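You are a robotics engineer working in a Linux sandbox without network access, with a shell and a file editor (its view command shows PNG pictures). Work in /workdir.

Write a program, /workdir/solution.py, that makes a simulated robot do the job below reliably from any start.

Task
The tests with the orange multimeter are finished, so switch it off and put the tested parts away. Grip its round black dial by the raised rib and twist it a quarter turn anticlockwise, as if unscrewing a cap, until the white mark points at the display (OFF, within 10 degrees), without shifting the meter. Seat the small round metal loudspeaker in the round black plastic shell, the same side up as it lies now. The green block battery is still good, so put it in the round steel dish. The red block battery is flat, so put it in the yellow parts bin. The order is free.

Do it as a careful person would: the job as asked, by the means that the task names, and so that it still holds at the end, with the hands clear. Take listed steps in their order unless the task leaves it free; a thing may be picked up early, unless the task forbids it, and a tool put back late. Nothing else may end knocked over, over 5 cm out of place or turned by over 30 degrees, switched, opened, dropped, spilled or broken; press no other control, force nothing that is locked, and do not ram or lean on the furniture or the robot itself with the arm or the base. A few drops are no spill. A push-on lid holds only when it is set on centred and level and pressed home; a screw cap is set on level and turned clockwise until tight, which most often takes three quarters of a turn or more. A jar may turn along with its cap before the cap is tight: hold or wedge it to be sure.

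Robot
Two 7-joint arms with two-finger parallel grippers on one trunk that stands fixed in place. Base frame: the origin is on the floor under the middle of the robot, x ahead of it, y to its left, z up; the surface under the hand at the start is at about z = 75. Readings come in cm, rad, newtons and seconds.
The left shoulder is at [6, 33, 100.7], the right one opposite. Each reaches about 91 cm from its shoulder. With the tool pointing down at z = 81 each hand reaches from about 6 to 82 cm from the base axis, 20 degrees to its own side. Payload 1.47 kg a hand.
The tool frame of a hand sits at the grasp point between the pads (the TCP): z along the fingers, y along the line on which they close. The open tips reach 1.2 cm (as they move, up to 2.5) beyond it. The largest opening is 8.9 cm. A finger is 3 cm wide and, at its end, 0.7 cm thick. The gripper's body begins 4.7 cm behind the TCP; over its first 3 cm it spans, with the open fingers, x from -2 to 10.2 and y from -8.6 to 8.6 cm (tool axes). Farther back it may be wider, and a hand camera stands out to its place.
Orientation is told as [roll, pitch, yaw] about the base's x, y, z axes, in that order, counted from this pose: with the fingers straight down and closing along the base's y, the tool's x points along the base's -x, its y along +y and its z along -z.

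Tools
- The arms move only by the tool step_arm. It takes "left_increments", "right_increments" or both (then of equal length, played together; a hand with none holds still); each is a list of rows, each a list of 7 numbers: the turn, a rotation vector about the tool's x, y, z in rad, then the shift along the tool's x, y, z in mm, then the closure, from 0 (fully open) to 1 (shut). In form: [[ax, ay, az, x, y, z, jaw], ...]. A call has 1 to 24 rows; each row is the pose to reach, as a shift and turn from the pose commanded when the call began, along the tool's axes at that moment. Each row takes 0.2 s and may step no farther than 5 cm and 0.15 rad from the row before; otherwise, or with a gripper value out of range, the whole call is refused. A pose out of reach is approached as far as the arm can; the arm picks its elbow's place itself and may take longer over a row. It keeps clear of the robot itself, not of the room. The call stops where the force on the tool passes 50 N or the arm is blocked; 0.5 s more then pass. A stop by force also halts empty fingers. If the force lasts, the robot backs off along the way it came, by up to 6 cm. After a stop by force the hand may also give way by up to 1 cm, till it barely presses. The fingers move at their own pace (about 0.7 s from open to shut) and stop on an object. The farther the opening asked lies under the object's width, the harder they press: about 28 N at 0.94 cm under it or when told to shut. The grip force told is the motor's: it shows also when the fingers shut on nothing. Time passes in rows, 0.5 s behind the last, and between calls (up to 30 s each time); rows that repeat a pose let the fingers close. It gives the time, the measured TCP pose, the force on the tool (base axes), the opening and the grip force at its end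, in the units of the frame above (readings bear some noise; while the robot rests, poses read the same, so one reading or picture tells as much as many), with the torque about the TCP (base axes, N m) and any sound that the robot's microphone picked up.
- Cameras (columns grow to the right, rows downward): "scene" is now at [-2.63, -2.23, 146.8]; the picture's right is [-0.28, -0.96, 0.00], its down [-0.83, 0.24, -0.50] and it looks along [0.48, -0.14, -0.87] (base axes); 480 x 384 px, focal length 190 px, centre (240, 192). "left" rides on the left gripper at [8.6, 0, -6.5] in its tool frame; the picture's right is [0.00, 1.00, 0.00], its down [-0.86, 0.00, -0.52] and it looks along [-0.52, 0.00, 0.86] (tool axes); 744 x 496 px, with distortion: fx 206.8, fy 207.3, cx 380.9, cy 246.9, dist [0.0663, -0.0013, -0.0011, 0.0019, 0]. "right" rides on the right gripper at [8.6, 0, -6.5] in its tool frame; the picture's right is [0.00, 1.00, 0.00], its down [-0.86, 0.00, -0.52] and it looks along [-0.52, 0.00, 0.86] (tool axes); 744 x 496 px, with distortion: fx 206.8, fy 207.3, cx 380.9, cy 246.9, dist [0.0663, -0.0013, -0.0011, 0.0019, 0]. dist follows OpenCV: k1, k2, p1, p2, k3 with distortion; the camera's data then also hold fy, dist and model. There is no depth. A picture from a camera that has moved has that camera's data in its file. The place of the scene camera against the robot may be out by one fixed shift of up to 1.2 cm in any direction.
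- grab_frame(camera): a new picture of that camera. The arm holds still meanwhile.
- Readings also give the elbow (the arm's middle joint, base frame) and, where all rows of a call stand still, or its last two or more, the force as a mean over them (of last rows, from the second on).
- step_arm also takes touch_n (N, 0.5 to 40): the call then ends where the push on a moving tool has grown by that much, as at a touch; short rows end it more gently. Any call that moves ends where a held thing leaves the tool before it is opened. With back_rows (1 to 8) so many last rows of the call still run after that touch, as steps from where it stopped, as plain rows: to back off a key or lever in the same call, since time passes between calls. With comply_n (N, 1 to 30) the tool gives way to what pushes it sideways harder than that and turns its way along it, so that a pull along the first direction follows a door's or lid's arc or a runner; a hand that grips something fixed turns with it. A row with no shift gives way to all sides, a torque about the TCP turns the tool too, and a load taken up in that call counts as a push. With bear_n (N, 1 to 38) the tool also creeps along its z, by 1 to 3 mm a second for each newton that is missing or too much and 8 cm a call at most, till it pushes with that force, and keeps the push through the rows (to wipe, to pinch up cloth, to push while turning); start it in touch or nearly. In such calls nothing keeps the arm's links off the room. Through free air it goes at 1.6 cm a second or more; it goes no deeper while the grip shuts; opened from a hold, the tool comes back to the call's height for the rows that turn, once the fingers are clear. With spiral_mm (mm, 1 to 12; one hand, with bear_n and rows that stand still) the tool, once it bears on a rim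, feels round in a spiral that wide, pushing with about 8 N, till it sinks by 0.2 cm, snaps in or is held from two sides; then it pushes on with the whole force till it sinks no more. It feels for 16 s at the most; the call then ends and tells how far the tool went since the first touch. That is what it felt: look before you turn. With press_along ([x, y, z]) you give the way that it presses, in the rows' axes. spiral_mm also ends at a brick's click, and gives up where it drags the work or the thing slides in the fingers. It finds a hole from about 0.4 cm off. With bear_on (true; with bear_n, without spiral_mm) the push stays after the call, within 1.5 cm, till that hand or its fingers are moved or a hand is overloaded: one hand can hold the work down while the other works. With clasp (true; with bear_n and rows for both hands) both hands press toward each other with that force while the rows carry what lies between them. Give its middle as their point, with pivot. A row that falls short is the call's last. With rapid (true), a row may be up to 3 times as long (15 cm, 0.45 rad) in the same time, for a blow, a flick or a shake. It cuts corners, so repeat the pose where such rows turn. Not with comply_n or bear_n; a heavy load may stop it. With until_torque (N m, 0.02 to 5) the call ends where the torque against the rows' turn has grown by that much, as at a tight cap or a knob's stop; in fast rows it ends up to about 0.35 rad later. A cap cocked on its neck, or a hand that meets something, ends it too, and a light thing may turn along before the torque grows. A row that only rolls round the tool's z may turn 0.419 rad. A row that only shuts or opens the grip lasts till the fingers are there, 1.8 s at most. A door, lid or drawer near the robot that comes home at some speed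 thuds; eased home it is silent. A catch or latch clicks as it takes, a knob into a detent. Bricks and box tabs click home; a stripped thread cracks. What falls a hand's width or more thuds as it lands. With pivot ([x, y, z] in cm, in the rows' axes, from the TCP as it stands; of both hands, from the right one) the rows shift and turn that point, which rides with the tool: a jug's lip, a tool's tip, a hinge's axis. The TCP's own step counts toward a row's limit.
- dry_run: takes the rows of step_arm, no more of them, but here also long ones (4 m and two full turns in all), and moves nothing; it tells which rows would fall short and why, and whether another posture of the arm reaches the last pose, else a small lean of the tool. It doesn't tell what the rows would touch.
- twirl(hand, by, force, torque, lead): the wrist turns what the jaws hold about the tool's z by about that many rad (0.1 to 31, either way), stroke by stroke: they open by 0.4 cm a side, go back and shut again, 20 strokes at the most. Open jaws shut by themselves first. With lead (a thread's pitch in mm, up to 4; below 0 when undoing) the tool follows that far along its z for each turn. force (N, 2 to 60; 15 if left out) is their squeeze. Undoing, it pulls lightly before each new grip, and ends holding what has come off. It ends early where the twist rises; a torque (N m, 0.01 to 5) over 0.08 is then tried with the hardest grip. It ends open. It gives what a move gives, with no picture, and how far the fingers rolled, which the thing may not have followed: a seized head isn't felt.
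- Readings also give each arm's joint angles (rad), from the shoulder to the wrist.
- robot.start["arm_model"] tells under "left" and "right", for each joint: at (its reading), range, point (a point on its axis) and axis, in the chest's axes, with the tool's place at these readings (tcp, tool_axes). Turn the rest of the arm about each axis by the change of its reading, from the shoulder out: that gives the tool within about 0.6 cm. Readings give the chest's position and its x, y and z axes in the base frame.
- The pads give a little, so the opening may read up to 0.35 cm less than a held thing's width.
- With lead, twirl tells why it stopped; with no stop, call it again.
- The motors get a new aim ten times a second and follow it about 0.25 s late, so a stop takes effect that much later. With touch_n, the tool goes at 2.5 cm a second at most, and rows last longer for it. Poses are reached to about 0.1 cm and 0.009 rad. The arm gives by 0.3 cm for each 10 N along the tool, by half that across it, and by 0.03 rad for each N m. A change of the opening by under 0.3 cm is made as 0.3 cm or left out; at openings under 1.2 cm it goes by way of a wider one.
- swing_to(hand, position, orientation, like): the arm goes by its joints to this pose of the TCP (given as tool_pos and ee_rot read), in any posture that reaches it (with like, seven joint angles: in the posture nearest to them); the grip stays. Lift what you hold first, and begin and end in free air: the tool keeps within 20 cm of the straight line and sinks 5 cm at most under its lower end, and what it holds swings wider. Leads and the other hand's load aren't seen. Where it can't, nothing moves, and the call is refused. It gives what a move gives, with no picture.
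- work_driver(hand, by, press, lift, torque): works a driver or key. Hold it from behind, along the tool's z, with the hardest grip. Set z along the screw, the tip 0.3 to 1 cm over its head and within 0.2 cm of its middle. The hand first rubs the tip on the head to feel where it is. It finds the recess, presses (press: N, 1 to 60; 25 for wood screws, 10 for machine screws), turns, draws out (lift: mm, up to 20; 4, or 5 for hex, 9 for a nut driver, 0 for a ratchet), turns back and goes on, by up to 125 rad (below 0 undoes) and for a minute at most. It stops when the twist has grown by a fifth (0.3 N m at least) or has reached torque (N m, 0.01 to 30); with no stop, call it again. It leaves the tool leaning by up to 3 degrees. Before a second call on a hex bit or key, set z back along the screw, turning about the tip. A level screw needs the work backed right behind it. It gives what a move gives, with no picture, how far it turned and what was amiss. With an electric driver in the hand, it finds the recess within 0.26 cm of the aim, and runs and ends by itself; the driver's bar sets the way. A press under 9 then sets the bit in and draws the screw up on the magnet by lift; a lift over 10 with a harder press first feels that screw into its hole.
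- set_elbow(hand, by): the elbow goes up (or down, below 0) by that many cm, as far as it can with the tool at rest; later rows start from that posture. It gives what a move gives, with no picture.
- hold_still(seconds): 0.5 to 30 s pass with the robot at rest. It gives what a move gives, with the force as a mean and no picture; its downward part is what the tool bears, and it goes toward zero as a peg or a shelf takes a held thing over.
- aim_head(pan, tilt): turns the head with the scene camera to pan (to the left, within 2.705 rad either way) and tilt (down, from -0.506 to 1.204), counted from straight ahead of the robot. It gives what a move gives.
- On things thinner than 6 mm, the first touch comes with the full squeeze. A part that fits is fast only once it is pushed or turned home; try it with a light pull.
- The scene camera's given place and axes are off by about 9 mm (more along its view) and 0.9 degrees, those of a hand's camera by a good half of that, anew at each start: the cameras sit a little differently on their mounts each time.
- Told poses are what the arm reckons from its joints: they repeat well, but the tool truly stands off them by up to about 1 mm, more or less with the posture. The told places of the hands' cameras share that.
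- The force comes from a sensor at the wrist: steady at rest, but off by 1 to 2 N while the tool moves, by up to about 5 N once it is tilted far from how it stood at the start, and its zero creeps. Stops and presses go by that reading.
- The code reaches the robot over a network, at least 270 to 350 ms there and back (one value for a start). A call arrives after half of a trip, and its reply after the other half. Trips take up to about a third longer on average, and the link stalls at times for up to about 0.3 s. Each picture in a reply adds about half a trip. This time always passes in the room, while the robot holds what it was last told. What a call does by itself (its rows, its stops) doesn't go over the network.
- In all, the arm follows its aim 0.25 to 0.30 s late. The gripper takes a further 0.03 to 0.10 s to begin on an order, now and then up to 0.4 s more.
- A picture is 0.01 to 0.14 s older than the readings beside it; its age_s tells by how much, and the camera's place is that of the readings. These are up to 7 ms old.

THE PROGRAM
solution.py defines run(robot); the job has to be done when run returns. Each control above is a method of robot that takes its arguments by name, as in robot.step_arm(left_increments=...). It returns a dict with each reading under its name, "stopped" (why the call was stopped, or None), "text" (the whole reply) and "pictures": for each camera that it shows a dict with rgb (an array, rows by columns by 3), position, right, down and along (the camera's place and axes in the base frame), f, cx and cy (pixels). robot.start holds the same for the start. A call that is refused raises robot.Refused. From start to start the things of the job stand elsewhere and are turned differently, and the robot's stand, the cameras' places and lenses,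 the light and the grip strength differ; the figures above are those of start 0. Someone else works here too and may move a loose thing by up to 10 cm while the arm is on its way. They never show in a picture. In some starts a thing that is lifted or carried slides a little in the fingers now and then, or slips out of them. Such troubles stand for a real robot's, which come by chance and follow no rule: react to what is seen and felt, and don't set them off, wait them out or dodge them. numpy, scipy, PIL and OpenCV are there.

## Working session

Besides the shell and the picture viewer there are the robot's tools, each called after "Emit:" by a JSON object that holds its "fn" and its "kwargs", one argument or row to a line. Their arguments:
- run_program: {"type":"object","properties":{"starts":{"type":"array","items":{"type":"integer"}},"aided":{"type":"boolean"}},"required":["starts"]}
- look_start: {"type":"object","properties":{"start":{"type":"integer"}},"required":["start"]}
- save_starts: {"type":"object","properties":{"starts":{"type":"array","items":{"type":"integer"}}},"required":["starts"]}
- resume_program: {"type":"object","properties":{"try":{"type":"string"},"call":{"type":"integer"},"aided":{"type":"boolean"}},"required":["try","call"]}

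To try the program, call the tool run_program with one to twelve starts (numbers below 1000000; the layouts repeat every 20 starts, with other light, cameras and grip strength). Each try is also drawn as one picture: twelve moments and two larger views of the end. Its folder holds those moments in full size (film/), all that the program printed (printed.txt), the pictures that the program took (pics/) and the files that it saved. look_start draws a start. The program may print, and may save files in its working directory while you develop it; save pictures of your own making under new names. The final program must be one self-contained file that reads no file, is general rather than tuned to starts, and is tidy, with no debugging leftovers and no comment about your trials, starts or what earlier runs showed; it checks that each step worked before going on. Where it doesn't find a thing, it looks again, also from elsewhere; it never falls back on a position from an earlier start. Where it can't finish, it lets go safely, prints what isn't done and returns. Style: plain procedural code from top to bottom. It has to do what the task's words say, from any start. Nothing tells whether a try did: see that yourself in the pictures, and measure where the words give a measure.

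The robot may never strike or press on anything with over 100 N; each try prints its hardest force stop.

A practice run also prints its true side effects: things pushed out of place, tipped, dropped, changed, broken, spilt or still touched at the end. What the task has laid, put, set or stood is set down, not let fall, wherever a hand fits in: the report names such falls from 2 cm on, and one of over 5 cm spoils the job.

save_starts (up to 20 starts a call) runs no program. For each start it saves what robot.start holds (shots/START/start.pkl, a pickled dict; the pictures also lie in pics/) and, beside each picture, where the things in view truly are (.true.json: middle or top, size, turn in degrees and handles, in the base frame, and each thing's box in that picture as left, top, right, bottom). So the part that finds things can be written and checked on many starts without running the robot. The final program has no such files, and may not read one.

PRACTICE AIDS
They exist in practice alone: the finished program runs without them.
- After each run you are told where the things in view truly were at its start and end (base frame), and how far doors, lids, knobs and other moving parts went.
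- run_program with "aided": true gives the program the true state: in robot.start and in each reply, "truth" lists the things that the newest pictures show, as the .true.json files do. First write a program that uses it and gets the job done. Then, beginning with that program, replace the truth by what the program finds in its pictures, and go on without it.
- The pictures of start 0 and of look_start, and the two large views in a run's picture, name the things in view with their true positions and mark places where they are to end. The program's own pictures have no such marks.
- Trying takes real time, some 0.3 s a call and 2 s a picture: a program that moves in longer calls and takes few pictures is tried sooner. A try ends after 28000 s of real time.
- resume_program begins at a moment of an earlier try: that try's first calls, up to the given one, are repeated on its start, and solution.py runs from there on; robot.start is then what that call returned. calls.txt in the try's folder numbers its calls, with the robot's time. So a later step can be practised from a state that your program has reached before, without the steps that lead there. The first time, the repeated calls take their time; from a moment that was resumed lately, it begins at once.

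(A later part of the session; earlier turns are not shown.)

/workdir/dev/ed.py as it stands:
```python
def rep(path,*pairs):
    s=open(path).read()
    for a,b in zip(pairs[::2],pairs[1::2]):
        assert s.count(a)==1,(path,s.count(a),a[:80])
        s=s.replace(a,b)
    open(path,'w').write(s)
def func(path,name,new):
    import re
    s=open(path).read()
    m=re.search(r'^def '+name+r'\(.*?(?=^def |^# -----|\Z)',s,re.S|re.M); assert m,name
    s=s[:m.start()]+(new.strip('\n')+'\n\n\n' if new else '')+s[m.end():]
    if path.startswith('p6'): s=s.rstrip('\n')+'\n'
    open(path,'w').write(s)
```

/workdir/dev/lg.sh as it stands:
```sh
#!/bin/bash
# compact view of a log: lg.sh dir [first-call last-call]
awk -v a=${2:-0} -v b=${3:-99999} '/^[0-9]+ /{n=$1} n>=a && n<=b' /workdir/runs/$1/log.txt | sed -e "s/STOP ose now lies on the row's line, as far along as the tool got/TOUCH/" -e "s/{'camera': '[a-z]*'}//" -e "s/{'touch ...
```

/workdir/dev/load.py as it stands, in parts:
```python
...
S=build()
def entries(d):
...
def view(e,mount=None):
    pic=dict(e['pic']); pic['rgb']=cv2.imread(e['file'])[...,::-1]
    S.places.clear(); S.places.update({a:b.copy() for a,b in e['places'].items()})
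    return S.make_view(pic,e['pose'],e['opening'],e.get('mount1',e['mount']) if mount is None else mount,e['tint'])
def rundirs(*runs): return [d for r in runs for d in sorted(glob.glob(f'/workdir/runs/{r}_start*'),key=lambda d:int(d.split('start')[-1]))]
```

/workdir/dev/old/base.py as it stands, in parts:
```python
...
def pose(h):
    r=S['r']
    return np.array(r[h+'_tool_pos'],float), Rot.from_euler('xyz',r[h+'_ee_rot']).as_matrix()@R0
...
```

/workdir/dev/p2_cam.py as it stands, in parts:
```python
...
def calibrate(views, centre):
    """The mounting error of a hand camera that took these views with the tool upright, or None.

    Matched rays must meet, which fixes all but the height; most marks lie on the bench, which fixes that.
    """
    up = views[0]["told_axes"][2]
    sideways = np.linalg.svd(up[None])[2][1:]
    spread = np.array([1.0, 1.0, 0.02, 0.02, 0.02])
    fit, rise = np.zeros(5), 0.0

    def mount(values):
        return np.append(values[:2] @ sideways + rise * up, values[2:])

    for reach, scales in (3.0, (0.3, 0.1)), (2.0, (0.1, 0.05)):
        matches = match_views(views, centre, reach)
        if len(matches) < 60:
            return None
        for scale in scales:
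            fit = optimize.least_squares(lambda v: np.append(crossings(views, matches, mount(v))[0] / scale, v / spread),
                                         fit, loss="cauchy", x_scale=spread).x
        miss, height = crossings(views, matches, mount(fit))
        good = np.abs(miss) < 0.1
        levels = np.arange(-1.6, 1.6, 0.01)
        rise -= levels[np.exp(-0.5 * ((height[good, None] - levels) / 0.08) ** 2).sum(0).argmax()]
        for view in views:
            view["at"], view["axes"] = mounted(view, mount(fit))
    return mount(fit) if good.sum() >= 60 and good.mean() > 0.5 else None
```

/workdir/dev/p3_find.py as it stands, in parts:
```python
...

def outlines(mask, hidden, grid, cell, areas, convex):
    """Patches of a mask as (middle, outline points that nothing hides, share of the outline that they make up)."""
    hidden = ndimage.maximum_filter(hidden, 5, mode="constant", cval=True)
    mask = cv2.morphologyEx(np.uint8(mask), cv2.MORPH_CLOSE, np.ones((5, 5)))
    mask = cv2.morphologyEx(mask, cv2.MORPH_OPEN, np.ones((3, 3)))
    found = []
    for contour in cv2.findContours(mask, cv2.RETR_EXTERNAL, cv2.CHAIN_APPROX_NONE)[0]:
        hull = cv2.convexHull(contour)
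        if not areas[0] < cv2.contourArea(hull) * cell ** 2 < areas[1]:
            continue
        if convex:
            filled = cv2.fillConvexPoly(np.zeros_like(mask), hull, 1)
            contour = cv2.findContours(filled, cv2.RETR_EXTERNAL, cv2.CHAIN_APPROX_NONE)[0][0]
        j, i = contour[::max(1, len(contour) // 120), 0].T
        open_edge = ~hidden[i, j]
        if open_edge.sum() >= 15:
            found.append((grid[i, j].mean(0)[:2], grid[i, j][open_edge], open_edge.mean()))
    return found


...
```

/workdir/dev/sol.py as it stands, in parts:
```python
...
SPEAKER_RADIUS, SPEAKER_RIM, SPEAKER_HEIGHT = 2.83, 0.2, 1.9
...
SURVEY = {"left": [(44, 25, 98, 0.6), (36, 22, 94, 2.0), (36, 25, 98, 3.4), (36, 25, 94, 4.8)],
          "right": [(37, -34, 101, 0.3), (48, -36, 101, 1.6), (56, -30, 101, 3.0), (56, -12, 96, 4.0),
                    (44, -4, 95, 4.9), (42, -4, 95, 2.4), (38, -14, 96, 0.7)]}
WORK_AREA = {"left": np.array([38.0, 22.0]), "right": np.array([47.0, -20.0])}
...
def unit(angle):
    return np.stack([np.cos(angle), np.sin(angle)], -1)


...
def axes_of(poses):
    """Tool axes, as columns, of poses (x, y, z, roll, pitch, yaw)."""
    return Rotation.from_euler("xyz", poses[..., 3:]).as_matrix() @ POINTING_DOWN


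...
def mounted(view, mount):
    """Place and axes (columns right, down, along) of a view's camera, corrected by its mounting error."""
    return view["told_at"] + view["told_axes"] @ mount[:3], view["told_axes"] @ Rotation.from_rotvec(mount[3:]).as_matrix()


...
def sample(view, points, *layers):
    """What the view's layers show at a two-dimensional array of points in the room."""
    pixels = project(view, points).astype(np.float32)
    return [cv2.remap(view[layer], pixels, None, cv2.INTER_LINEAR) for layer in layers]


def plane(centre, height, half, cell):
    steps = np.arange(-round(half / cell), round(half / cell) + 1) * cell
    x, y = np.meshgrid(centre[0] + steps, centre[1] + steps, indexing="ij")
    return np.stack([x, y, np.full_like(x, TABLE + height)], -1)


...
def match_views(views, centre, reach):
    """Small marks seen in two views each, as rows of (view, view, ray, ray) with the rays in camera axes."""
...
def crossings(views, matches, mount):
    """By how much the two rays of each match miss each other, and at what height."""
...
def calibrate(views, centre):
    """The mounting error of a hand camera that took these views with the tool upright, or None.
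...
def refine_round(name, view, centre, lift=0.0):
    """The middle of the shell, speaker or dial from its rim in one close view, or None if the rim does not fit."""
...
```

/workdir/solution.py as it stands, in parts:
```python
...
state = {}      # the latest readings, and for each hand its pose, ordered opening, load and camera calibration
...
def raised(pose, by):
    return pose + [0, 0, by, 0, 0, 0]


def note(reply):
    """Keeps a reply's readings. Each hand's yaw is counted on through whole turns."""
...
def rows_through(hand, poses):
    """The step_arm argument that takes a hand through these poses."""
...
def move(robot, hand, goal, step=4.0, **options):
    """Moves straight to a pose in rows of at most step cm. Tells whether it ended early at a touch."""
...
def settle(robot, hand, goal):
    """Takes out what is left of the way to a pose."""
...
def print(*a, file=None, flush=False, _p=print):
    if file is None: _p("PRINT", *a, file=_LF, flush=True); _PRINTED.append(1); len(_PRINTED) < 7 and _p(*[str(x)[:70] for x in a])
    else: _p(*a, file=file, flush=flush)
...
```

View /workdir/dev/a.png

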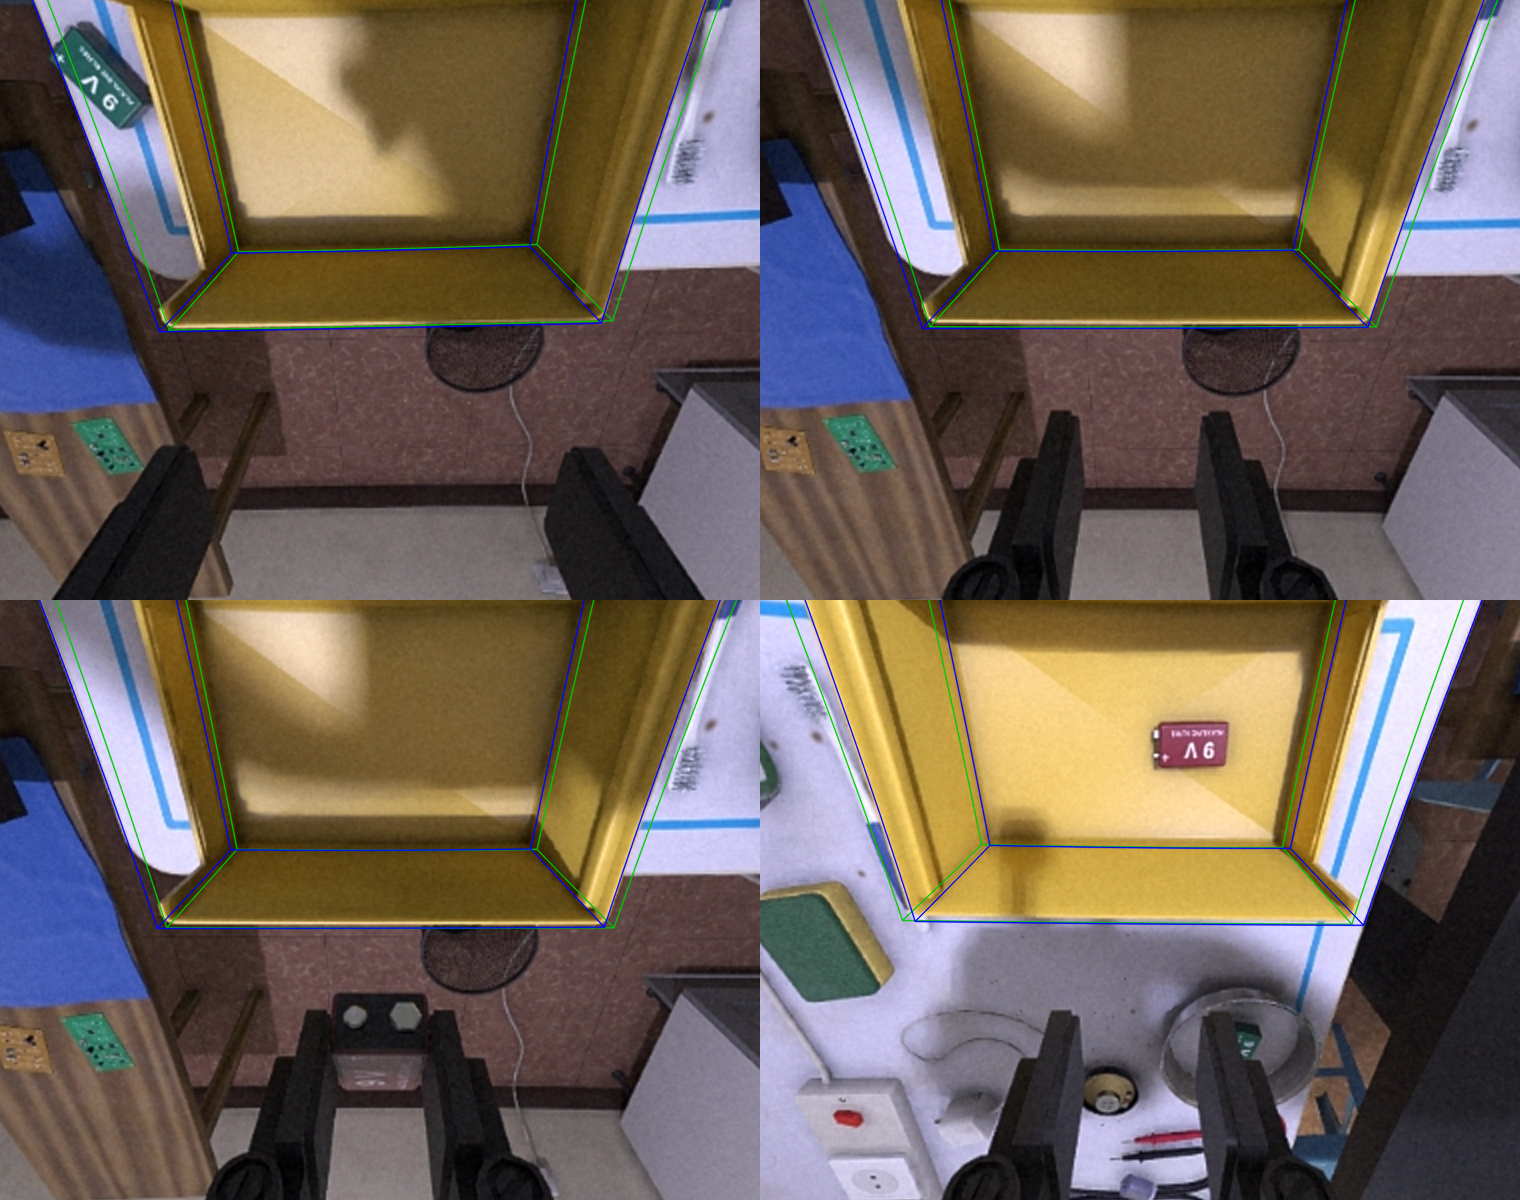

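```bash
cd /workdir/dev && cat > tcal.py <<'EOF'
from load import *
from multiprocessing import Pool
def one(d):
    L=entries(d); E=[e for e in L if e['cam']=='right'][:7]
    for e in E: e['tint']=1.0
    V=[view(e,np.zeros(6)) for e in E]
    m=S.calibrate(V,S.WORK_AREA['right'])
    up=V[0]['told_axes'][2]
    M=S.match_views(V,S.WORK_AREA['right'],3.0)
    miss,h=S.crossings(V,M,m); g=np.abs(miss)<0.1
    return d[-12:],m,m[:3]@up,h[g]-m[:3]@up,len(M)
if __name__=='__main__':
    cv2.setNumThreads(1)
    R=Pool(2).map(one,rundirs('010','011'))
    im=np.full((6*120,3*400,3),255,np.uint8)
    for k,(d,m,rise,h,n) in enumerate(R):
        x0,y0=k%3*400,k//3*120
        c,_=np.histogram(h,np.arange(-2,4.01,0.05))
        for i,v in enumerate(c): cv2.rectangle(im,(x0+10+3*i,y0+110),(x0+12+3*i,y0+110-int(90*v/c.max())),(90,90,90),-1)
        for t in range(-2,5): cv2.line(im,(x0+10+60*(t+2),y0+110),(x0+10+60*(t+2),y0+116),(255,0,0) if t==0 else (0,0,0),2)
        x=int(x0+10+60*(2-rise)); cv2.line(im,(x,y0+20),(x,y0+110),(0,0,255))
        cv2.putText(im,f'{d} {np.round(m[:3],2)} n{len(h)}/{n}',(x0+5,y0+14),0,.42,(0,0,0))
    cv2.imwrite('a.png',im)
EOF
time python3 tcal.py
```

```text
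real	0m19.495s
user	0m33.313s
sys	0m3.629s
```

View /workdir/dev/a.png

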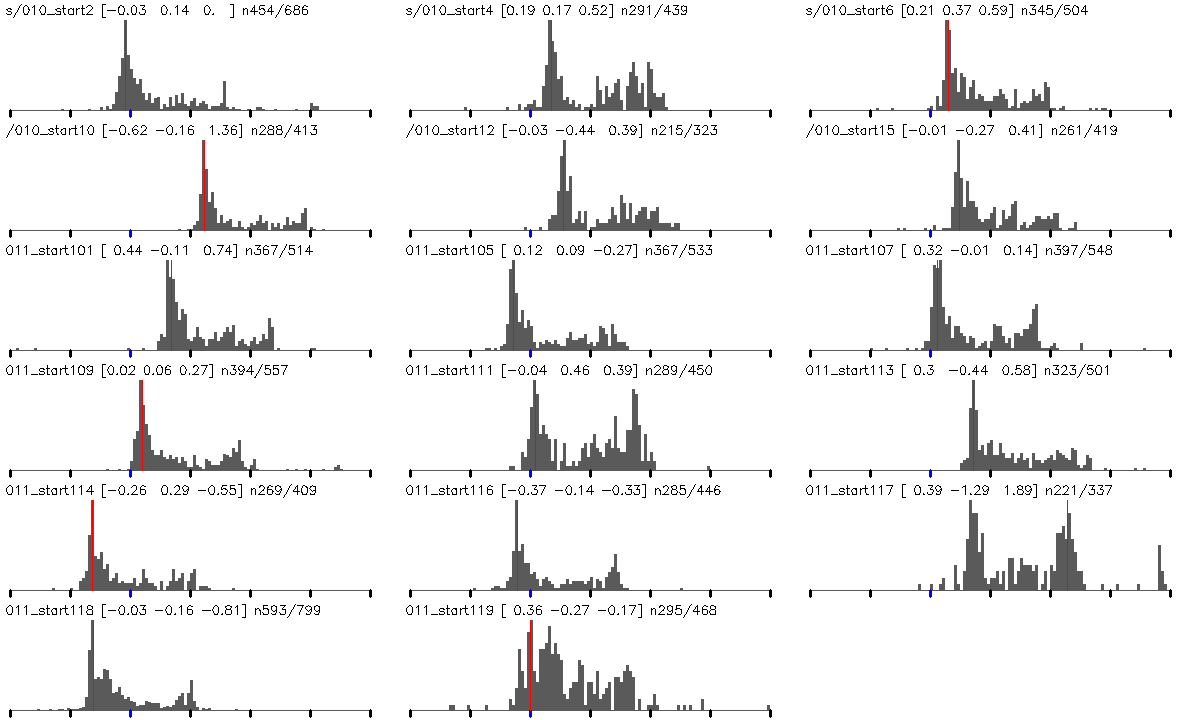

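```bash
cd /workdir/dev && grep -E "SIGHT|PRINT|CALIB|AT_HOME|GRIP|TRIM|TOUCH|STOP" ../runs/011_start119/log.txt | sed 's/, /,/g' | cut -c1-70 | sed -n 6,60p; W=175 ./lg.sh 011_start119 72 80
```

```text
   SIGHT dial 1 [29.54,25.0,0.0] err [0.04,0.0] 
   CALIBRATE [0.365,-0.273,-0.166,-0.0,0.009,-0.007]
   SIGHT bin 7 [42.06,-47.2,3.37] err [-0.24,-0.3] -1.0
   SIGHT bottle 7 [69.5,-41.5,0.0]
   SIGHT dish 7 [30.6,-15.2,0.0] err [-0.1,-0.2] 
   SIGHT shell 7 [45.8,-9.0,0.0] err [-0.2,0.0] 
   SIGHT speaker 7 [51.2,-29.4,0.0] err [-0.4,0.1] 
   SIGHT green 7 [25.31,-30.0,-1.39] err [-0.19,0.0] -0.6
   SIGHT red 7 [33.33,-32.27,-1.06] err [-0.07,0.03] -3.9
   SIGHT shell 1 [45.75,-9.02,0.0] err [-0.25,-0.02] 
   SIGHT shell 1 [45.71,-9.13,0.0] err [-0.29,-0.13] 
   TRIM [0.389,-0.319,-0.194,-0.0,0.009,-0.007]
   SIGHT bin 1 [41.7,-47.02,3.38] err [-0.6,-0.12] -0.4
   SIGHT speaker 1 [51.26,-29.55,0.0] err [-0.34,-0.05] 
   SIGHT shell 1 None
   AT_HOME speaker False
   GRIP speaker [51.26,-29.55,78.19,0.0,0.0,4.45] 2.7
   SIGHT speaker 1 [51.33,-29.57,0.0] err [-0.27,-0.07] 
62 t 122.9 r 11 {'touch_n': 2.5} [51.39,-29.59,78.36] [-0.004,0.002,-1
   SIGHT shell 1 [45.81,-9.15,0.0] err [-0.19,-0.15] 
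76 t 139.4 r 22 {'touch_n': 2.5} [45.73,-9.15,80.13] [-0.002,0.002,-1.
   SIGHT speaker 1 [45.36,-9.16,0.0] err [-0.44,-0.16] 
   SIGHT shell 1 [45.75,-9.09,0.0] err [-0.25,-0.09] 
   SIGHT speaker 1 [45.36,-9.15,0.0] err [-0.44,-0.15] 
   AT_HOME speaker False
   GRIP speaker [45.36,-9.15,79.09,0.0,0.0,4.45] 2.7
   SIGHT speaker 1 [45.26,-9.42,0.0] err [-0.54,-0.42] 
90 t 163.2 r 11 {'touch_n': 2.5} [45.44,-9.14,79.37] [-0.003,0.0,-1.83
   SIGHT shell 1 [45.15,-8.92,0.0] err [-0.15,-0.12] 
104 t 179.2 r 22 {'touch_n': 2.5} [45.18,-8.9,79.86] [0.001,0.002,-1.8
   SIGHT speaker 1 [44.75,-8.64,0.0] err [-0.45,-0.04] 
   SIGHT shell 1 [45.03,-8.89,0.0] err [-0.27,-0.09] 
   SIGHT speaker 1 [44.75,-8.64,0.0] err [-0.45,-0.04] 
   AT_HOME speaker False
   GRIP speaker [44.75,-8.64,79.09,0.0,0.0,4.45] 2.7
   SIGHT speaker 1 [44.71,-9.62,0.0] err [-0.49,-1.02] 
PRINT Trouble: the loudspeaker has been moved
   SIGHT speaker 1 [44.74,-8.65,0.0] err [-0.46,-0.05] 
   SIGHT shell 1 [45.01,-8.9,0.0] err [-0.29,-0.1] 
   SIGHT speaker 1 [44.74,-8.65,0.0] err [-0.46,-0.05] 
   AT_HOME speaker False
   GRIP speaker [44.74,-8.65,79.09,0.0,0.0,4.45] 2.7
   SIGHT speaker 1 [44.8,-9.39,0.0] err [-0.4,-0.79] 
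PRINT Trouble: the loudspeaker has been moved
   SIGHT speaker 1 [44.76,-8.61,0.0] err [-0.44,-0.01] 
   SIGHT shell 1 [45.03,-8.87,0.0] err [-0.27,-0.07] 
   SIGHT speaker 1 [44.75,-8.61,0.0] err [-0.45,-0.01] 
   AT_HOME speaker False
   GRIP speaker [44.75,-8.61,79.09,0.0,0.0,4.45] 2.7
   SIGHT speaker 1 [44.76,-9.39,0.0] err [-0.44,-0.79] 
PRINT Trouble: the loudspeaker has been moved
   SIGHT speaker 1 [44.77,-8.63,0.0] err [-0.43,-0.03] 
   SIGHT shell 1 [45.04,-8.88,0.0] err [-0.26,-0.08] 
   SIGHT speaker 1 [44.77,-8.63,0.0] err [-0.43,-0.03] 
   AT_HOME speaker False
73 t 133.9 r 3  [45.86,-9.12,82.47] [-0.002,0.002,-1.828] op 2.65 F [0.6,0.1,0.0] E126  speaker=[45.9,-9.0,79.9,88.0,0]
74 t 135.2 r 2 T4 [45.84,-9.12,81.85] [-0.002,0.002,-1.828] op 2.65 F [0.6,0.3,0.1] E125  speaker=[45.9,-9.0,79.3,88.0,0]
75 grab_frame  speaker=[45.8,-9.0,79.3,88.0,0]
76 t 139.4 r 22 T2.5 [45.73,-9.15,80.13] [-0.002,0.002,-1.828] op 2.65 F [0.1,0.6,0.8] E125 TOUCH speaker=[45.8,-9.0,77.6,88.0,0]
77 t 140.6 r 1  [45.74,-9.16,80.13] [-0.011,0.0,-1.827] op 3.32 F [0.4,0.4,0.6] E125  speaker=[45.8,-9.0,77.3,89.0,9]
78 t 143.5 r 10  [45.74,-9.17,94.01] [-0.01,0.002,-1.825] op 3.32 F [0.4,0.3,0.3] E128 
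80 t 145.0 r 2  [43.81,-16.01,94.1] [0.007,0.0,-1.831] op 3.32 F [-0.1,-0.1,0.3] E128 
```

```bash
cd /workdir/dev && W=150 ./lg.sh 011_start107 81 104; W=170 ./lg.sh 011_start116 74 80;  W=170 ./lg.sh 011_start118 75 81
```

```text
81 grab_frame 
   SIGHT speaker 1 [51.29,-9.25,0.0] err [0.09,-0.15] 
   SIGHT shell 1 [51.26,-9.19,0.0] err [0.16,-0.19] 
   SIGHT speaker 1 [51.29,-9.25,0.0] err [0.09,-0.15] 
   AT_HOME speaker True
83 t 155.5 r 6  [34.35,-33.68,93.94] [0.005,0.003,-2.096] op 3.31 F [-0.1,0.4,0.1] E126 
84 grab_frame 
   SIGHT green 1 [37.98,-27.57,0.03] err [-0.02,-0.07] 0.5
   SIGHT dish 1 [36.98,-21.57,0.0] err [-1.02,-4.57] 
   AT_HOME green False
   GRIP green [37.98,-27.57,79.25,0.0,0.0,3.17] 2.6
86 t 158.2 r 1  [34.38,-33.66,93.94] [0.003,-0.002,-2.096] op 4.0 F [0.0,0.2,-0.1] E126 
87 t 160.8 r 8  [37.93,-27.58,93.99] [0.002,0.002,-3.117] op 4.0 F [-0.2,-0.4,-0.6] E125 
88 t 165.4 r 18 T4 [38.06,-27.48,85.33] [0.0,0.003,-3.115] op 4.0 F [0.1,0.3,0.1] E126 
89 grab_frame 
   SIGHT green 1 [39.15,-27.79,-0.01] err [1.15,-0.29] -1.4
90 t 169.0 r 9 T4 [37.94,-27.61,81.26] [-0.002,-0.004,-3.116] op 4.0 F [0.0,0.1,0.0] E128 
91 t 170.8 r 11 T2.5 [37.9,-27.62,80.83] [-0.002,-0.004,-3.114] op 4.0 F [0.5,0.2,0.1] E128 TOUCH
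PRINT Trouble: the fingers met something before they were around the green battery
92 t 173.5 r 9  [37.91,-27.63,94.0] [-0.002,-0.002,-3.116] op 4.0 F [-0.1,-0.2,-0.4] E125 
94 t 175.2 r 2  [30.88,-27.72,93.95] [-0.002,0.0,-3.114] op 4.0 F [-0.6,-0.5,-0.3] E120 
95 grab_frame 
   SIGHT green 1 [38.24,-27.64,0.02] err [0.24,-0.14] -0.0
   SIGHT dish 1 [37.04,-19.64,0.0] err [-0.96,-2.64] 
   AT_HOME green False
   GRIP green [38.35,-28.13,77.39,0.0,0.0,4.94] 5.235678879648441
97 t 177.8 r 1  [30.88,-27.72,93.96] [-0.002,0.0,-3.114] op 6.61 F [0.0,0.0,-0.4] E120 
98 t 181.6 r 14  [38.37,-28.16,94.02] [0.0,0.002,-1.344] op 6.61 F [-0.2,0.1,-0.2] E128 
99 t 187.0 r 22 T4 [38.34,-28.17,83.4] [0.0,0.002,-1.344] op 6.61 F [0.1,0.0,0.1] E130 
100 grab_frame 
   SIGHT green 1 [37.84,-27.36,-0.04] err [-0.16,0.14] -3.5
101 t 190.6 r 9 T4 [38.39,-28.13,79.38] [0.0,0.002,-1.344] op 6.61 F [0.0,0.0,0.3] E130 
102 t 193.5 r 10 T2.5 [38.37,-28.11,77.43] [-0.003,-0.005,-1.345] op 6.61 F [0.3,0.2,-0.1] E130 
103 t 195.3 r 1  [38.37,-28.11,77.44] [-0.003,-0.005,-1.344] op 5.13 F [0.2,0.2,-0.1] E130  green=[38.3,-27.3,75.9,3.0,0]
104 t 196.6 r 2  [38.35,-28.07,80.46] [0.0,-0.005,-1.344] op 5.13 F [0.2,0.9,-0.3] E130  green=[38.2,-27.3,78.9,3.0,0]
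   PLAN_RELEASE [36.695,-19.991,78.84,-0.003,-0.005,3.892]
74 t 134.3 r 1  [47.07,-5.09,83.51] [0.007,0.0,-1.571] op 2.67 F [-0.4,-0.3,-0.3] E112  speaker=[47.1,-5.1,80.9,-94.0,0]
75 t 135.3 r 1  [47.21,-5.12,83.5] [0.007,0.0,-1.571] op 2.67 F [-0.5,-0.2,-0.3] E112  speaker=[47.2,-5.2,80.9,-94.0,0]
76 t 137.0 r 4 T4 [47.09,-5.13,81.9] [0.007,-0.008,-1.571] op 2.67 F [-0.2,-0.3,-0.4] E112  speaker=[47.1,-5.2,79.3,-94.0,0]
77 grab_frame 
78 t 141.1 r 22 T2.5 [47.06,-5.02,80.13] [0.001,-0.002,-1.567] op 2.67 F [-0.4,-0.1,-0.2] E111 TOUCH speaker=[47.1,-5.1,77.6,-94.0,0] shell=[47.2,-5.1,75.8,-98.0,0]
79 t 142.3 r 1  [47.11,-5.13,80.14] [0.002,-0.001,-1.569] op 3.36 F [-0.4,-0.1,0.1] E111  speaker=[47.2,-5.1,76.8,-98.0,0]
80 t 145.2 r 10  [47.17,-5.09,94.04] [0.002,-0.001,-1.569] op 3.36 F [-0.3,-0.3,0.2] E116 
75 t 153.2 r 3  [51.16,-13.95,82.44] [-0.004,-0.127,-2.616] op 2.6 F [0.2,0.2,-1.0] E123  speaker=[51.3,-14.0,80.2,105.0,0]
76 t 154.5 r 2 T4 [51.1,-14.0,81.73] [-0.004,-0.126,-2.616] op 2.6 F [0.3,0.2,-0.7] E123  speaker=[51.3,-14.0,79.4,105.0,0]
77 t 155.7 r 1  [51.13,-14.04,81.62] [-0.004,-0.126,-2.616] op 2.6 F [0.2,0.3,-0.8] E123  speaker=[51.3,-14.0,79.3,105.0,0]
78 grab_frame 
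79 t 160.0 r 22 T2.5 [51.18,-13.99,79.87] [-0.004,-0.126,-2.616] op 2.6 F [0.6,0.2,-0.3] E122 TOUCH speaker=[51.3,-14.0,77.6,105.0,0] shell=[51.1,-14.0,75.8,-90.0,0]
80 t 161.3 r 1  [51.18,-13.99,79.87] [-0.004,-0.126,-2.616] op 3.28 F [0.4,0.3,-0.3] E122  speaker=[51.1,-14.0,76.8,104.0,0]
81 t 164.2 r 10  [51.09,-13.99,94.02] [-0.004,-0.124,-2.616] op 3.28 F [0.3,0.2,-0.5] E127 
```

```bash
cd /workdir/dev && cat > x_seat.py <<'EOF'


def run(robot):
    for hand in "left", "right":
        state[hand] = {"pose": np.zeros(6), "opening": 0, "load": None, "wrist_sense": 1}
    note(robot.start); hand = "right"
    def truth(r):
        d = {t["name"]: t for t in r["truth"]}
        s, h = d["spare loudspeaker"], d["round speaker shell"]
        return np.array(s["centre"]), np.array(h["centre"]), s.get("tilt", 0)
    top = state[hand]["pose"].copy(); top[2] = 81.3
    for off, mode in [((.3, 0), "s"), ((0, .3), "s"), ((-.3, -.1), "s"), ((.1, -.5), "s"), ((.6, .3), "s"), ((-.2, .1), "s")]:
        move(robot, hand, top); settle(robot, hand, top)
        s, h, _ = truth(state["reply"])
        top[:2] += h[:2] + off - s[:2]
        move(robot, hand, top); settle(robot, hand, top)
        move(robot, hand, raised(top, -3), 0.15, touch_n=2.5)
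        s, h, t = truth(state["reply"]); t0 = np.array(state["reply"]["right_torque"])
        print("touch off", np.round((s - h), 2), t, "z", state[hand]["pose"][2], state["reply"]["right_force"], t0)
        note(robot.step_arm(**rows_through(hand, np.tile(state[hand]["pose"], (6, 1))), bear_n=4))
        s, h, t = truth(state["reply"])
        print("  bear", np.round((s - h), 2), t, "z", state[hand]["pose"][2], state["reply"]["right_force"], state["reply"]["right_torque"])
        r = robot.step_arm(**rows_through(hand, np.tile(state[hand]["pose"], (3, 1))), bear_n=5, spiral_mm=5); note(r)
        s, h1, t = truth(r)
        print("  spiral", np.round((s - h1), 2), t, "z", state[hand]["pose"][2], "shell moved", np.round(h1 - h, 2), r["t"], str(r["stopped"])[:200], [k for k in r if "left" not in k and "right" not in k] if off == (.3, 0) else "")
        top[:2] = state[hand]["pose"][:2]
EOF
cat p[0-9]_*.py x_seat.py > ../solution.py
```

```text
(no output)
```

Emit:
{"fn": "resume_program", "kwargs": {
  "try": "011_start119",
  "call": 75,
  "aided": true
}}

```text
start 119: the program ran to its end; ended at 237 s after 37 calls; force stops 0; side effects: spare speaker is still touched; picture: runs/012_start119/film.png
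truly, at the start (base frame, cm): multimeter dial middle [29.5, 25.0, 78.4], turned to 90.0 degrees (shut 0.0, open 90.0); spare loudspeaker middle [51.6, -29.5, 75.9], turned 87.0 degrees; round speaker shell middle [46.0, -9.0, 75.8], turned -90.0 degrees; green nine volt battery middle [25.5, -30.0, 75.8], turned 101.0 degrees; screw dish top [30.7, -15.0, 76.4], turned 169.0 degrees; red nine volt battery middle [33.4, -32.3, 75.8], turned 123.0 degrees; scrap box top [42.3, -46.9, 75.4], turned -76.0 degrees; parts bin middle [42.3, -46.9, 81.2], turned -76.0 degrees; red probe middle [38.5, -0.5, 75.7], turned 8.0 degrees; black probe middle [40.0, 3.0, 75.7], turned 8.0 degrees; phone charger middle [62.0, -5.4, 77.1], turned -70.0 degrees; charging cable middle [57.4, -12.0, 75.2]; charging plug middle [54.2, 4.0, 75.3], turned 10.0 degrees; steel parts dish middle [30.7, -15.0, 77.1], turned 169.0 degrees; small motor middle [42.7, 9.6, 76.0], turned -122.0 degrees; cut mains lead middle [40.0, 10.2, 75.4]
truly, at the end (base frame, cm): multimeter dial middle [29.5, 25.0, 78.4], turned to 0.2 degrees (shut 0.0, open 90.0); spare loudspeaker middle [46.7, -8.8, 76.9], turned 90.0 degrees; round speaker shell middle [46.7, -9.0, 75.8], turned -88.0 degrees; green nine volt battery middle [25.5, -30.0, 75.8], turned 101.0 degrees; screw dish top [30.7, -15.0, 76.4], turned 169.0 degrees; red nine volt battery middle [33.4, -32.3, 75.8], turned 123.0 degrees; charging cable middle [57.4, -12.0, 75.2]; red probe middle [38.5, -0.5, 75.7], turned 8.0 degrees; black probe middle [40.0, 3.0, 75.7], turned 8.0 degrees; phone charger middle [62.0, -5.4, 77.1], turned -70.0 degrees; charging plug middle [54.2, 4.0, 75.3], turned 10.0 degrees; steel parts dish middle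 [30.7, -15.0, 77.1], turned 169.0 degrees; small motor middle [42.7, 9.6, 76.0], turned -122.0 degrees; cut mains lead middle [40.0, 10.2, 75.4]; meter hold button middle [34.6, 24.9, 78.3], slid to -0.0 (shut 0.0, open 0.2); red test lead middle [26.2, 4.4, 75.7]
truly, parts that move: multimeter dial turns from 0 (shut) to 90 (open) degrees: 90 at the start, -0.8 to 90 on the way, 0.2 at the end; meter hold button slides from 0 (shut) to 2 (open) mm: -0 at the start, -0 to -0 on the way, -0 at the end; glue gun trigger slides from 0 (shut) to 11 (open) mm: -0 at the start, -0 to -0 on the way, -0 at the end; speaker key slides from 0 (shut) to 2 (open) mm: -0 at the start, -0 to -0 on the way, -0 at the end; redial key slides from 0 (shut) to 2 (open) mm: -0 at the start, -0 to -0 on the way, -0 at the end; pause key slides from 0 (shut) to 2 (open) mm: -0 at the start, -0 to -0 on the way, -0 at the end; nine key slides from 0 (shut) to 2 (open) mm: -0 at the start, -0 to -0 on the way, -0 at the end; flash key slides from 0 (shut) to 2 (open) mm: -0 at the start, -0 to -0 on the way, -0 at the end
touch off [ 0.2 -0.1  1.8] 0 z 80.11 [0.5, 0.0, 0.5] [-0.04  0.07 -0.01]
  bear [ 0.2 -0.1  1.8] 0 z 80.12 [1.1, -0.6, 2.8] [-0.01, -0.02, -0.02]
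  spiral [0.1 0.1 1.1] 0 z 79.38 shell moved [ 0.1 -0.2  0. ] 149.5 stopped in row 3 (right hand): it sank and bears again, or is held from two sides; the commanded pose is now the measured one ['stopped', 'text', 't', 'chest position', 'chest axes', 'head pan, tilt', 'truth', 'pictures']
touch off [0.  0.3 1.8] 0 z 80.12 [0.5, 0.2, 0.4] [0.   0.08 0.  ]
  bear [-0.1  0.2  1.7] 0 z 80.1 [-0.5, -1.0, 5.1] [0.08, 0.16, 0.03]
  spiral [0.  0.  1.1] 2 z 79.4 shell moved [ 0.   0.1 -0.1] 162.1 stopped in row 3 (right hand): it sank and bears again, or is held from two sides; the commanded pose is now the measured one 
touch off [-0.4 -0.2  1.8] 0 z 80.11 [0.2, 0.1, 0.3] [-0.04  0.04  0.  ]
  bear [-0.4  0.   1.8] 0 z 80.11 [0.9, 0.3, 3.4] [-0.03, 0.09, 0.01]
  spiral [0.  0.  1.3] 6 z 79.54 shell moved [-0.1 -0.2  0. ] 177.8 stopped in row 3 (right hand): it sank and bears again, or is held from two sides; the commanded pose is now the measured one 
touch off [ 0.1 -0.4  1.8] 7 z 80.05 [-0.3, 0.3, 1.4] [-0.06  0.   -0.01]
  bear [ 0.  -0.3  1.5] 6 z 80.0 [0.1, 1.2, 3.0] [-0.12, 0.0, 0.01]
  spiral [0.  0.1 1.1] 3 z 79.39 shell moved [-0.2 -0.3 -0.2] 193.6 stopped in row 3 (right hand): it sank and bears again, or is held from two sides; the commanded pose is now the measured one 
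touch off [0.6 0.4 1.8] 3 z 80.19 [-0.3, 0.0, 0.9] [-0.01 -0.01  0.  ]
  bear [0.6 0.4 1.8] 2 z 80.17 [0.3, 0.4, 4.0] [0.13, -0.08, 0.0]
  spiral [0.4 0.2 1.8] 1 z 80.08 shell moved [ 0.7  0.  -0.1] 217.6 None 
touch off [-0.2  0.3  1.7] 1 z 80.06 [-0.1, -0.1, 1.1] [0.01 0.02 0.01]
  bear [-0.2  0.2  1.8] 1 z 80.06 [0.1, 0.8, 2.6] [0.06, 0.03, 0.0]
  spiral [0.  0.2 1.1] 2 z 79.37 shell moved [-0.2  0.5  0. ] 236.4 stopped in row 3 (right hand): it sank and bears again, or is held from two sides; the commanded pose is now the measured one
```

```bash
cd /workdir/dev && cat > thand.py <<'EOF'
from load import *
ims=[]
for d in rundirs('010','011'):
    out=[]
    for e in entries(d):
        if e['load']=='speaker' and len(out)<2:
            v=view(e); pose=e['pose']; foot=pose[:3]+S.axes_of(pose)@e['underside'].mean(0)
            t=np.array(e['truth']['speaker'][:2]); ax=S.axes_of(pose)[:2,:2]
            r=S.refine_round('speaker',v,foot[:2],foot[2]-75)
            out.append('plan %s meas %s'%(np.round((foot[:2]-t)@ax,2),None if r is None else np.round((r-t)@ax,2)))
            if len(ims)<12:
                g=S.plane(foot,foot[2]-75+.2,4,0.03); ims.append(np.uint8(np.clip(S.sample(v,g,'rgb')[0]*(0.4+0.6*S.sample(v,g,'clear')[0][...,None]),0,255))[...,::-1])
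    print(d[-12:],' | '.join(out))
cv2.imwrite('a.png',np.vstack([np.hstack(ims[i:i+6]) for i in (0,6)]))
EOF
python3 thand.py
```

```text
s/010_start2 plan [ 0.13 -0.07] meas None | plan [ 0.13 -0.05] meas None
s/010_start4 plan [-0.1  -0.03] meas None | plan [-0.02 -0.  ] meas None
s/010_start6 plan [ 0.16 -0.03] meas None | plan [ 0.24 -0.01] meas None
/010_start10 plan [-0.15  0.08] meas None | plan [-0.08  0.05] meas None
/010_start12 plan [-0.25  0.25] meas None | plan [-0.1   0.24] meas None
/010_start15 plan [-0.13  0.01] meas None | plan [-0.15  0.05] meas [0.06 0.01]
011_start101 plan [-0.26 -0.06] meas None | plan [-0.06 -0.03] meas [0.16 0.03]
011_start105 plan [ 0.09 -0.  ] meas None | plan [0.1  0.04] meas [ 0.45 -0.03]
011_start107 plan [-0.07  0.01] meas None | plan [-0.08  0.06] meas None
011_start109 plan [-0.08 -0.03] meas None | plan [-0.06 -0.01] meas [ 0.12 -0.06]
011_start111 plan [ 0.19 -0.15] meas None | plan [ 0.23 -0.07] meas None
011_start113 plan [-0.09  0.11] meas [-0.03 -0.02] | plan [-0.09  0.03] meas [ 0.19 -0.07]
011_start114 plan [-0.09 -0.08] meas None | plan [-0.11 -0.11] meas None
011_start116 plan [ 0.04 -0.01] meas None | plan [0.   0.02] meas None
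011_start117 
011_start118 plan [-0.2  -0.05] meas [-0.2   0.05] | plan [-0.39 -0.11] meas None
011_start119 plan [-0.18  0.09] meas [ 0.15 -0.06] | plan [-0.1   0.08] meas [ 0.11 -0.06]
```

View /workdir/dev/a.png

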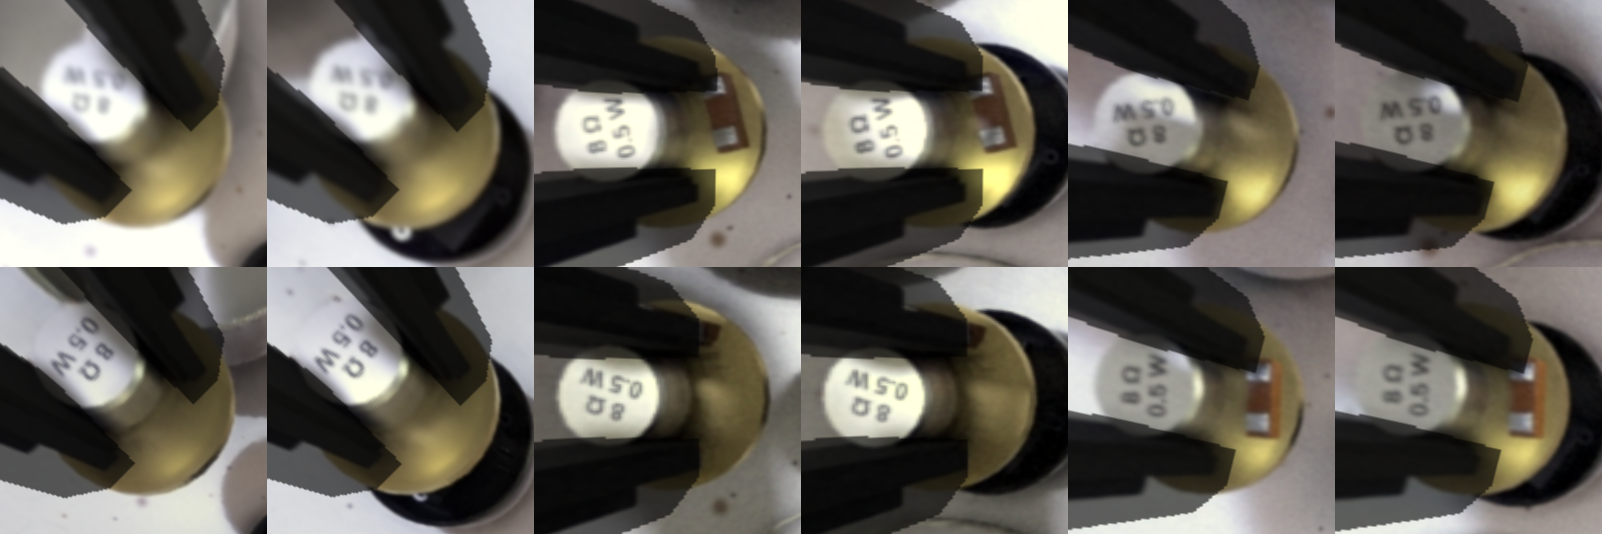

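```bash
cd /workdir/dev && python3 - <<'EOF'
from ed import *
rep('p2_cam.py','''        levels = np.arange(-1.6, 1.6, 0.01)
        rise -= levels[np.exp(-0.5 * ((height[good, None] - levels) / 0.08) ** 2).sum(0).argmax()]
''','''        levels = np.arange(-2.5, 2.5, 0.01)
        above = height[good, None] - levels
        rise -= levels[(np.exp(-0.5 * (above / 0.08) ** 2) - (above < -0.15)).sum(0).argmax()]
''','most marks lie on the bench, which fixes that.','many marks lie on the bench and none below, which fixes that.')
rep('p3_find.py','''def outlines(mask''','''def speaker_slide(view, foot, yaw):
    """How far the loudspeaker in the hand has slid towards the camera, from the piece of its rim between the fingers."""
    slides = np.arange(-1.6, 1.6, 0.03)
    flat = foot[:2] - SPEAKER_RADIUS * unit(yaw + np.linspace(-0.35, 0.35, 15))[:, None] - slides[:, None] * unit(yaw)
    yellow, = sample(view, np.dstack([flat, np.full(flat.shape[:2], foot[2] + SPEAKER_RIM)]), "yellow")
    fall = np.median(-ndimage.gaussian_filter1d(yellow, 3, order=1, mode="nearest"), 0) / 0.03
    return slides[fall.argmax()] if fall.max() > 0.2 else 0.0


def outlines(mask''')
EOF
cat > thand.py <<'EOF'
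from load import *
for d in rundirs('009','010','011'):
    out=[]
    for e in entries(d):
        if e['load']=='speaker' and len(out)<2:
            v=view(e); pose=e['pose']; foot=pose[:3]+S.axes_of(pose)@e['underside'].mean(0)
            t=np.array(e['truth']['speaker'][:2]); ax=S.axes_of(pose)[:,0]
            r=[S.speaker_slide(v,foot-k*ax,pose[5])-k for k in (-1,0,1)]
            out.append('true %.2f meas %s'%((t-foot[:2])@ax[:2],np.round(r,2)))
    if out: print(d[-12:],' | '.join(out))
EOF
python3 thand.py; python3 - <<'EOF'
import sys; sys.path.insert(0,'/workdir/dev')
from load import *
from multiprocessing import Pool
cv2.setNumThreads(1)
def one(a):
    d,c=a
    L=entries(d); E=[e for e in L if e['cam']==c][:len(S.SURVEY[c])]
    old=E[0]['mount1']
    for e in E: e['tint']=1.0
    V=[view(e,np.zeros(6)) for e in E]
    m=S.calibrate(V,S.WORK_AREA[c]); up=V[0]['told_axes'][2]
    return '%s %.2f/%+.2f'%(d.split('start')[1],m[:3]@up,(m-old)[:3]@up)
for c in 'left','right': print(c,Pool(2).map(one,[(d,c) for d in rundirs('010','011')]))
EOF
```

```text
s/009_start0 true 0.04 meas [0.12 0.11 0.13] | true -0.00 meas [0.21 0.23 0.22]
s/009_start8 true -0.02 meas [-0.24 -0.22 -0.23] | true 0.27 meas [0.33 0.47 0.52]
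s/010_start2 true -0.13 meas [0.03 0.02 0.04] | true -0.13 meas [0.24 0.23 0.25]
s/010_start4 true 0.10 meas [0.12 0.11 0.1 ] | true 0.02 meas [0.27 0.26 0.25]
s/010_start6 true -0.16 meas [0.09 0.08 0.07] | true -0.24 meas [0.24 0.26 0.25]
/010_start10 true 0.15 meas [0.12 0.14 0.13] | true 0.08 meas [0.21 0.23 0.22]
/010_start12 true 0.25 meas [0.24 0.23 0.22] | true 0.10 meas [0.3  0.32 0.31]
/010_start15 true 0.13 meas [0.18 0.2  0.19] | true 0.15 meas [0.27 0.26 0.28]
011_start101 true 0.26 meas [0.18 0.17 0.16] | true 0.06 meas [0.18 0.17 0.16]
011_start105 true -0.09 meas [0.15 0.14 0.16] | true -0.10 meas [0.36 0.35 0.34]
011_start107 true 0.07 meas [0.09 0.08 0.1 ] | true 0.08 meas [0.27 0.26 0.28]
011_start109 true 0.08 meas [0.03 0.02 0.01] | true 0.06 meas [0.18 0.17 0.19]
011_start111 true -0.19 meas [-0.03 -0.04 -0.02] | true -0.23 meas [0.12 0.11 0.13]
011_start113 true 0.09 meas [0.12 0.11 0.1 ] | true 0.09 meas [0.24 0.26 0.25]
011_start114 true 0.09 meas [0.18 0.17 0.16] | true 0.11 meas [0.24 0.23 0.22]
011_start116 true -0.04 meas [0.03 0.02 0.01] | true -0.00 meas [0.21 0.2  0.22]
011_start118 true 0.20 meas [0.09 0.08 0.07] | true 0.39 meas [0.45 0.59 0.49]
011_start119 true 0.18 meas [0.09 0.14 0.07] | true 0.10 meas [0.21 0.23 0.22]
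left ['2 0.43/+0.04', '4 0.72/+0.01', '6 0.15/+0.05', '10 0.16/+0.09', '12 -0.25/+0.06', '15 0.96/+0.12', '101 -0.05/+0.14', '105 0.26/+0.08', '107 -0.65/+0.05', '109 -0.01/+0.01', '111 -0.76/+0.02', '113 -0.42/+0.01', '114 0.39/+0.23', '116 -0.47/+0.01', '117 -0.19/+0.03', '118 -0.26/+0.13', '119 0.88/+0.02']
right ['2 0.09/+0.02', '4 -0.35/+0.01', '6 -0.29/+0.02', '10 -1.24/+0.01', '12 -0.58/-0.02', '15 -0.47/+0.02', '101 -0.66/+0.03', '105 0.28/+0.00', '107 -0.12/+0.01', '109 -0.18/+0.02', '111 -0.08/+0.02', '113 -0.73/+0.00', '114 0.63/+0.01', '116 0.24/+0.03', '117 -0.70/+1.59', '118 0.61/+0.00', '119 0.06/+0.06']
```

```bash
cd /workdir/dev && python3 - <<'EOF'
from ed import *
rep('p2_cam.py','(above < -0.15)','(above < -0.25)')
func('p3_find.py','speaker_slide','''def speaker_slide(view, foot, yaw):
    """How far the loudspeaker in the hand has slid towards the camera, from the piece of its rim between the fingers."""
    slides = np.arange(-1.6, 1.6, 0.03)
    flat = foot[:2] - SPEAKER_RADIUS * unit(yaw + np.linspace(-0.35, 0.35, 15))[:, None] - slides[:, None] * unit(yaw)
    yellow, light = sample(view, np.dstack([flat, np.full(flat.shape[:2], foot[2])]), "yellow", "light")
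    brass = np.clip(yellow, 0, None) * np.minimum(np.exp(light), 0.45)
    fall = np.median(-ndimage.gaussian_filter1d(brass, 3, order=1, mode="nearest"), 0) / 0.03
    return slides[fall.argmax()] if fall.max() > 0.06 else 0.0
''')
EOF
python3 thand.py
```

```text
s/009_start0 true 0.04 meas [-0.03 -0.04 -0.05] | true -0.00 meas [0.06 0.08 0.07]
s/009_start8 true -0.02 meas [-0.33 -0.34 -0.32] | true 0.27 meas [0.09 0.23 0.4 ]
s/010_start2 true -0.13 meas [-0.09 -0.07 -0.08] | true -0.13 meas [0.06 0.05 0.07]
s/010_start4 true 0.10 meas [ 0.   -0.01 -0.02] | true 0.02 meas [0.06 0.08 0.07]
s/010_start6 true -0.16 meas [-0.03 -0.04 -0.02] | true -0.24 meas [0.06 0.08 0.07]
/010_start10 true 0.15 meas [ 0.   -0.01  0.01] | true 0.08 meas [0.03 0.02 0.01]
/010_start12 true 0.25 meas [ 0.03 -0.04 -0.05] | true 0.10 meas [0.12 0.11 0.1 ]
/010_start15 true 0.13 meas [0.03 0.05 0.04] | true 0.15 meas [0.09 0.08 0.1 ]
011_start101 true 0.26 meas [0.03 0.02 0.04] | true 0.06 meas [ 0.   -0.01 -0.02]
011_start105 true -0.09 meas [ 0.   -0.01  0.01] | true -0.10 meas [0.15 0.14 0.16]
011_start107 true 0.07 meas [-0.06 -0.04 -0.05] | true 0.08 meas [0.09 0.08 0.04]
011_start109 true 0.08 meas [-0.12 -0.13 -0.11] | true 0.06 meas [ 0.   -0.01 -0.02]
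011_start111 true -0.19 meas [-0.12 -0.13 -0.14] | true -0.23 meas [-0.06 -0.07 -0.08]
011_start113 true 0.09 meas [-0.03 -0.04 -0.02] | true 0.09 meas [0.09 0.08 0.07]
011_start114 true 0.09 meas [0.03 0.02 0.04] | true 0.11 meas [0.09 0.08 0.07]
011_start116 true -0.04 meas [-0.12 -0.1  -0.11] | true -0.00 meas [0.   0.02 0.01]
011_start118 true 0.20 meas [-0.03 -0.01 -0.02] | true 0.39 meas [0.24 0.35 0.43]
011_start119 true 0.18 meas [-0.06 -0.07 -0.05] | true 0.10 meas [0.06 0.05 0.04]
```

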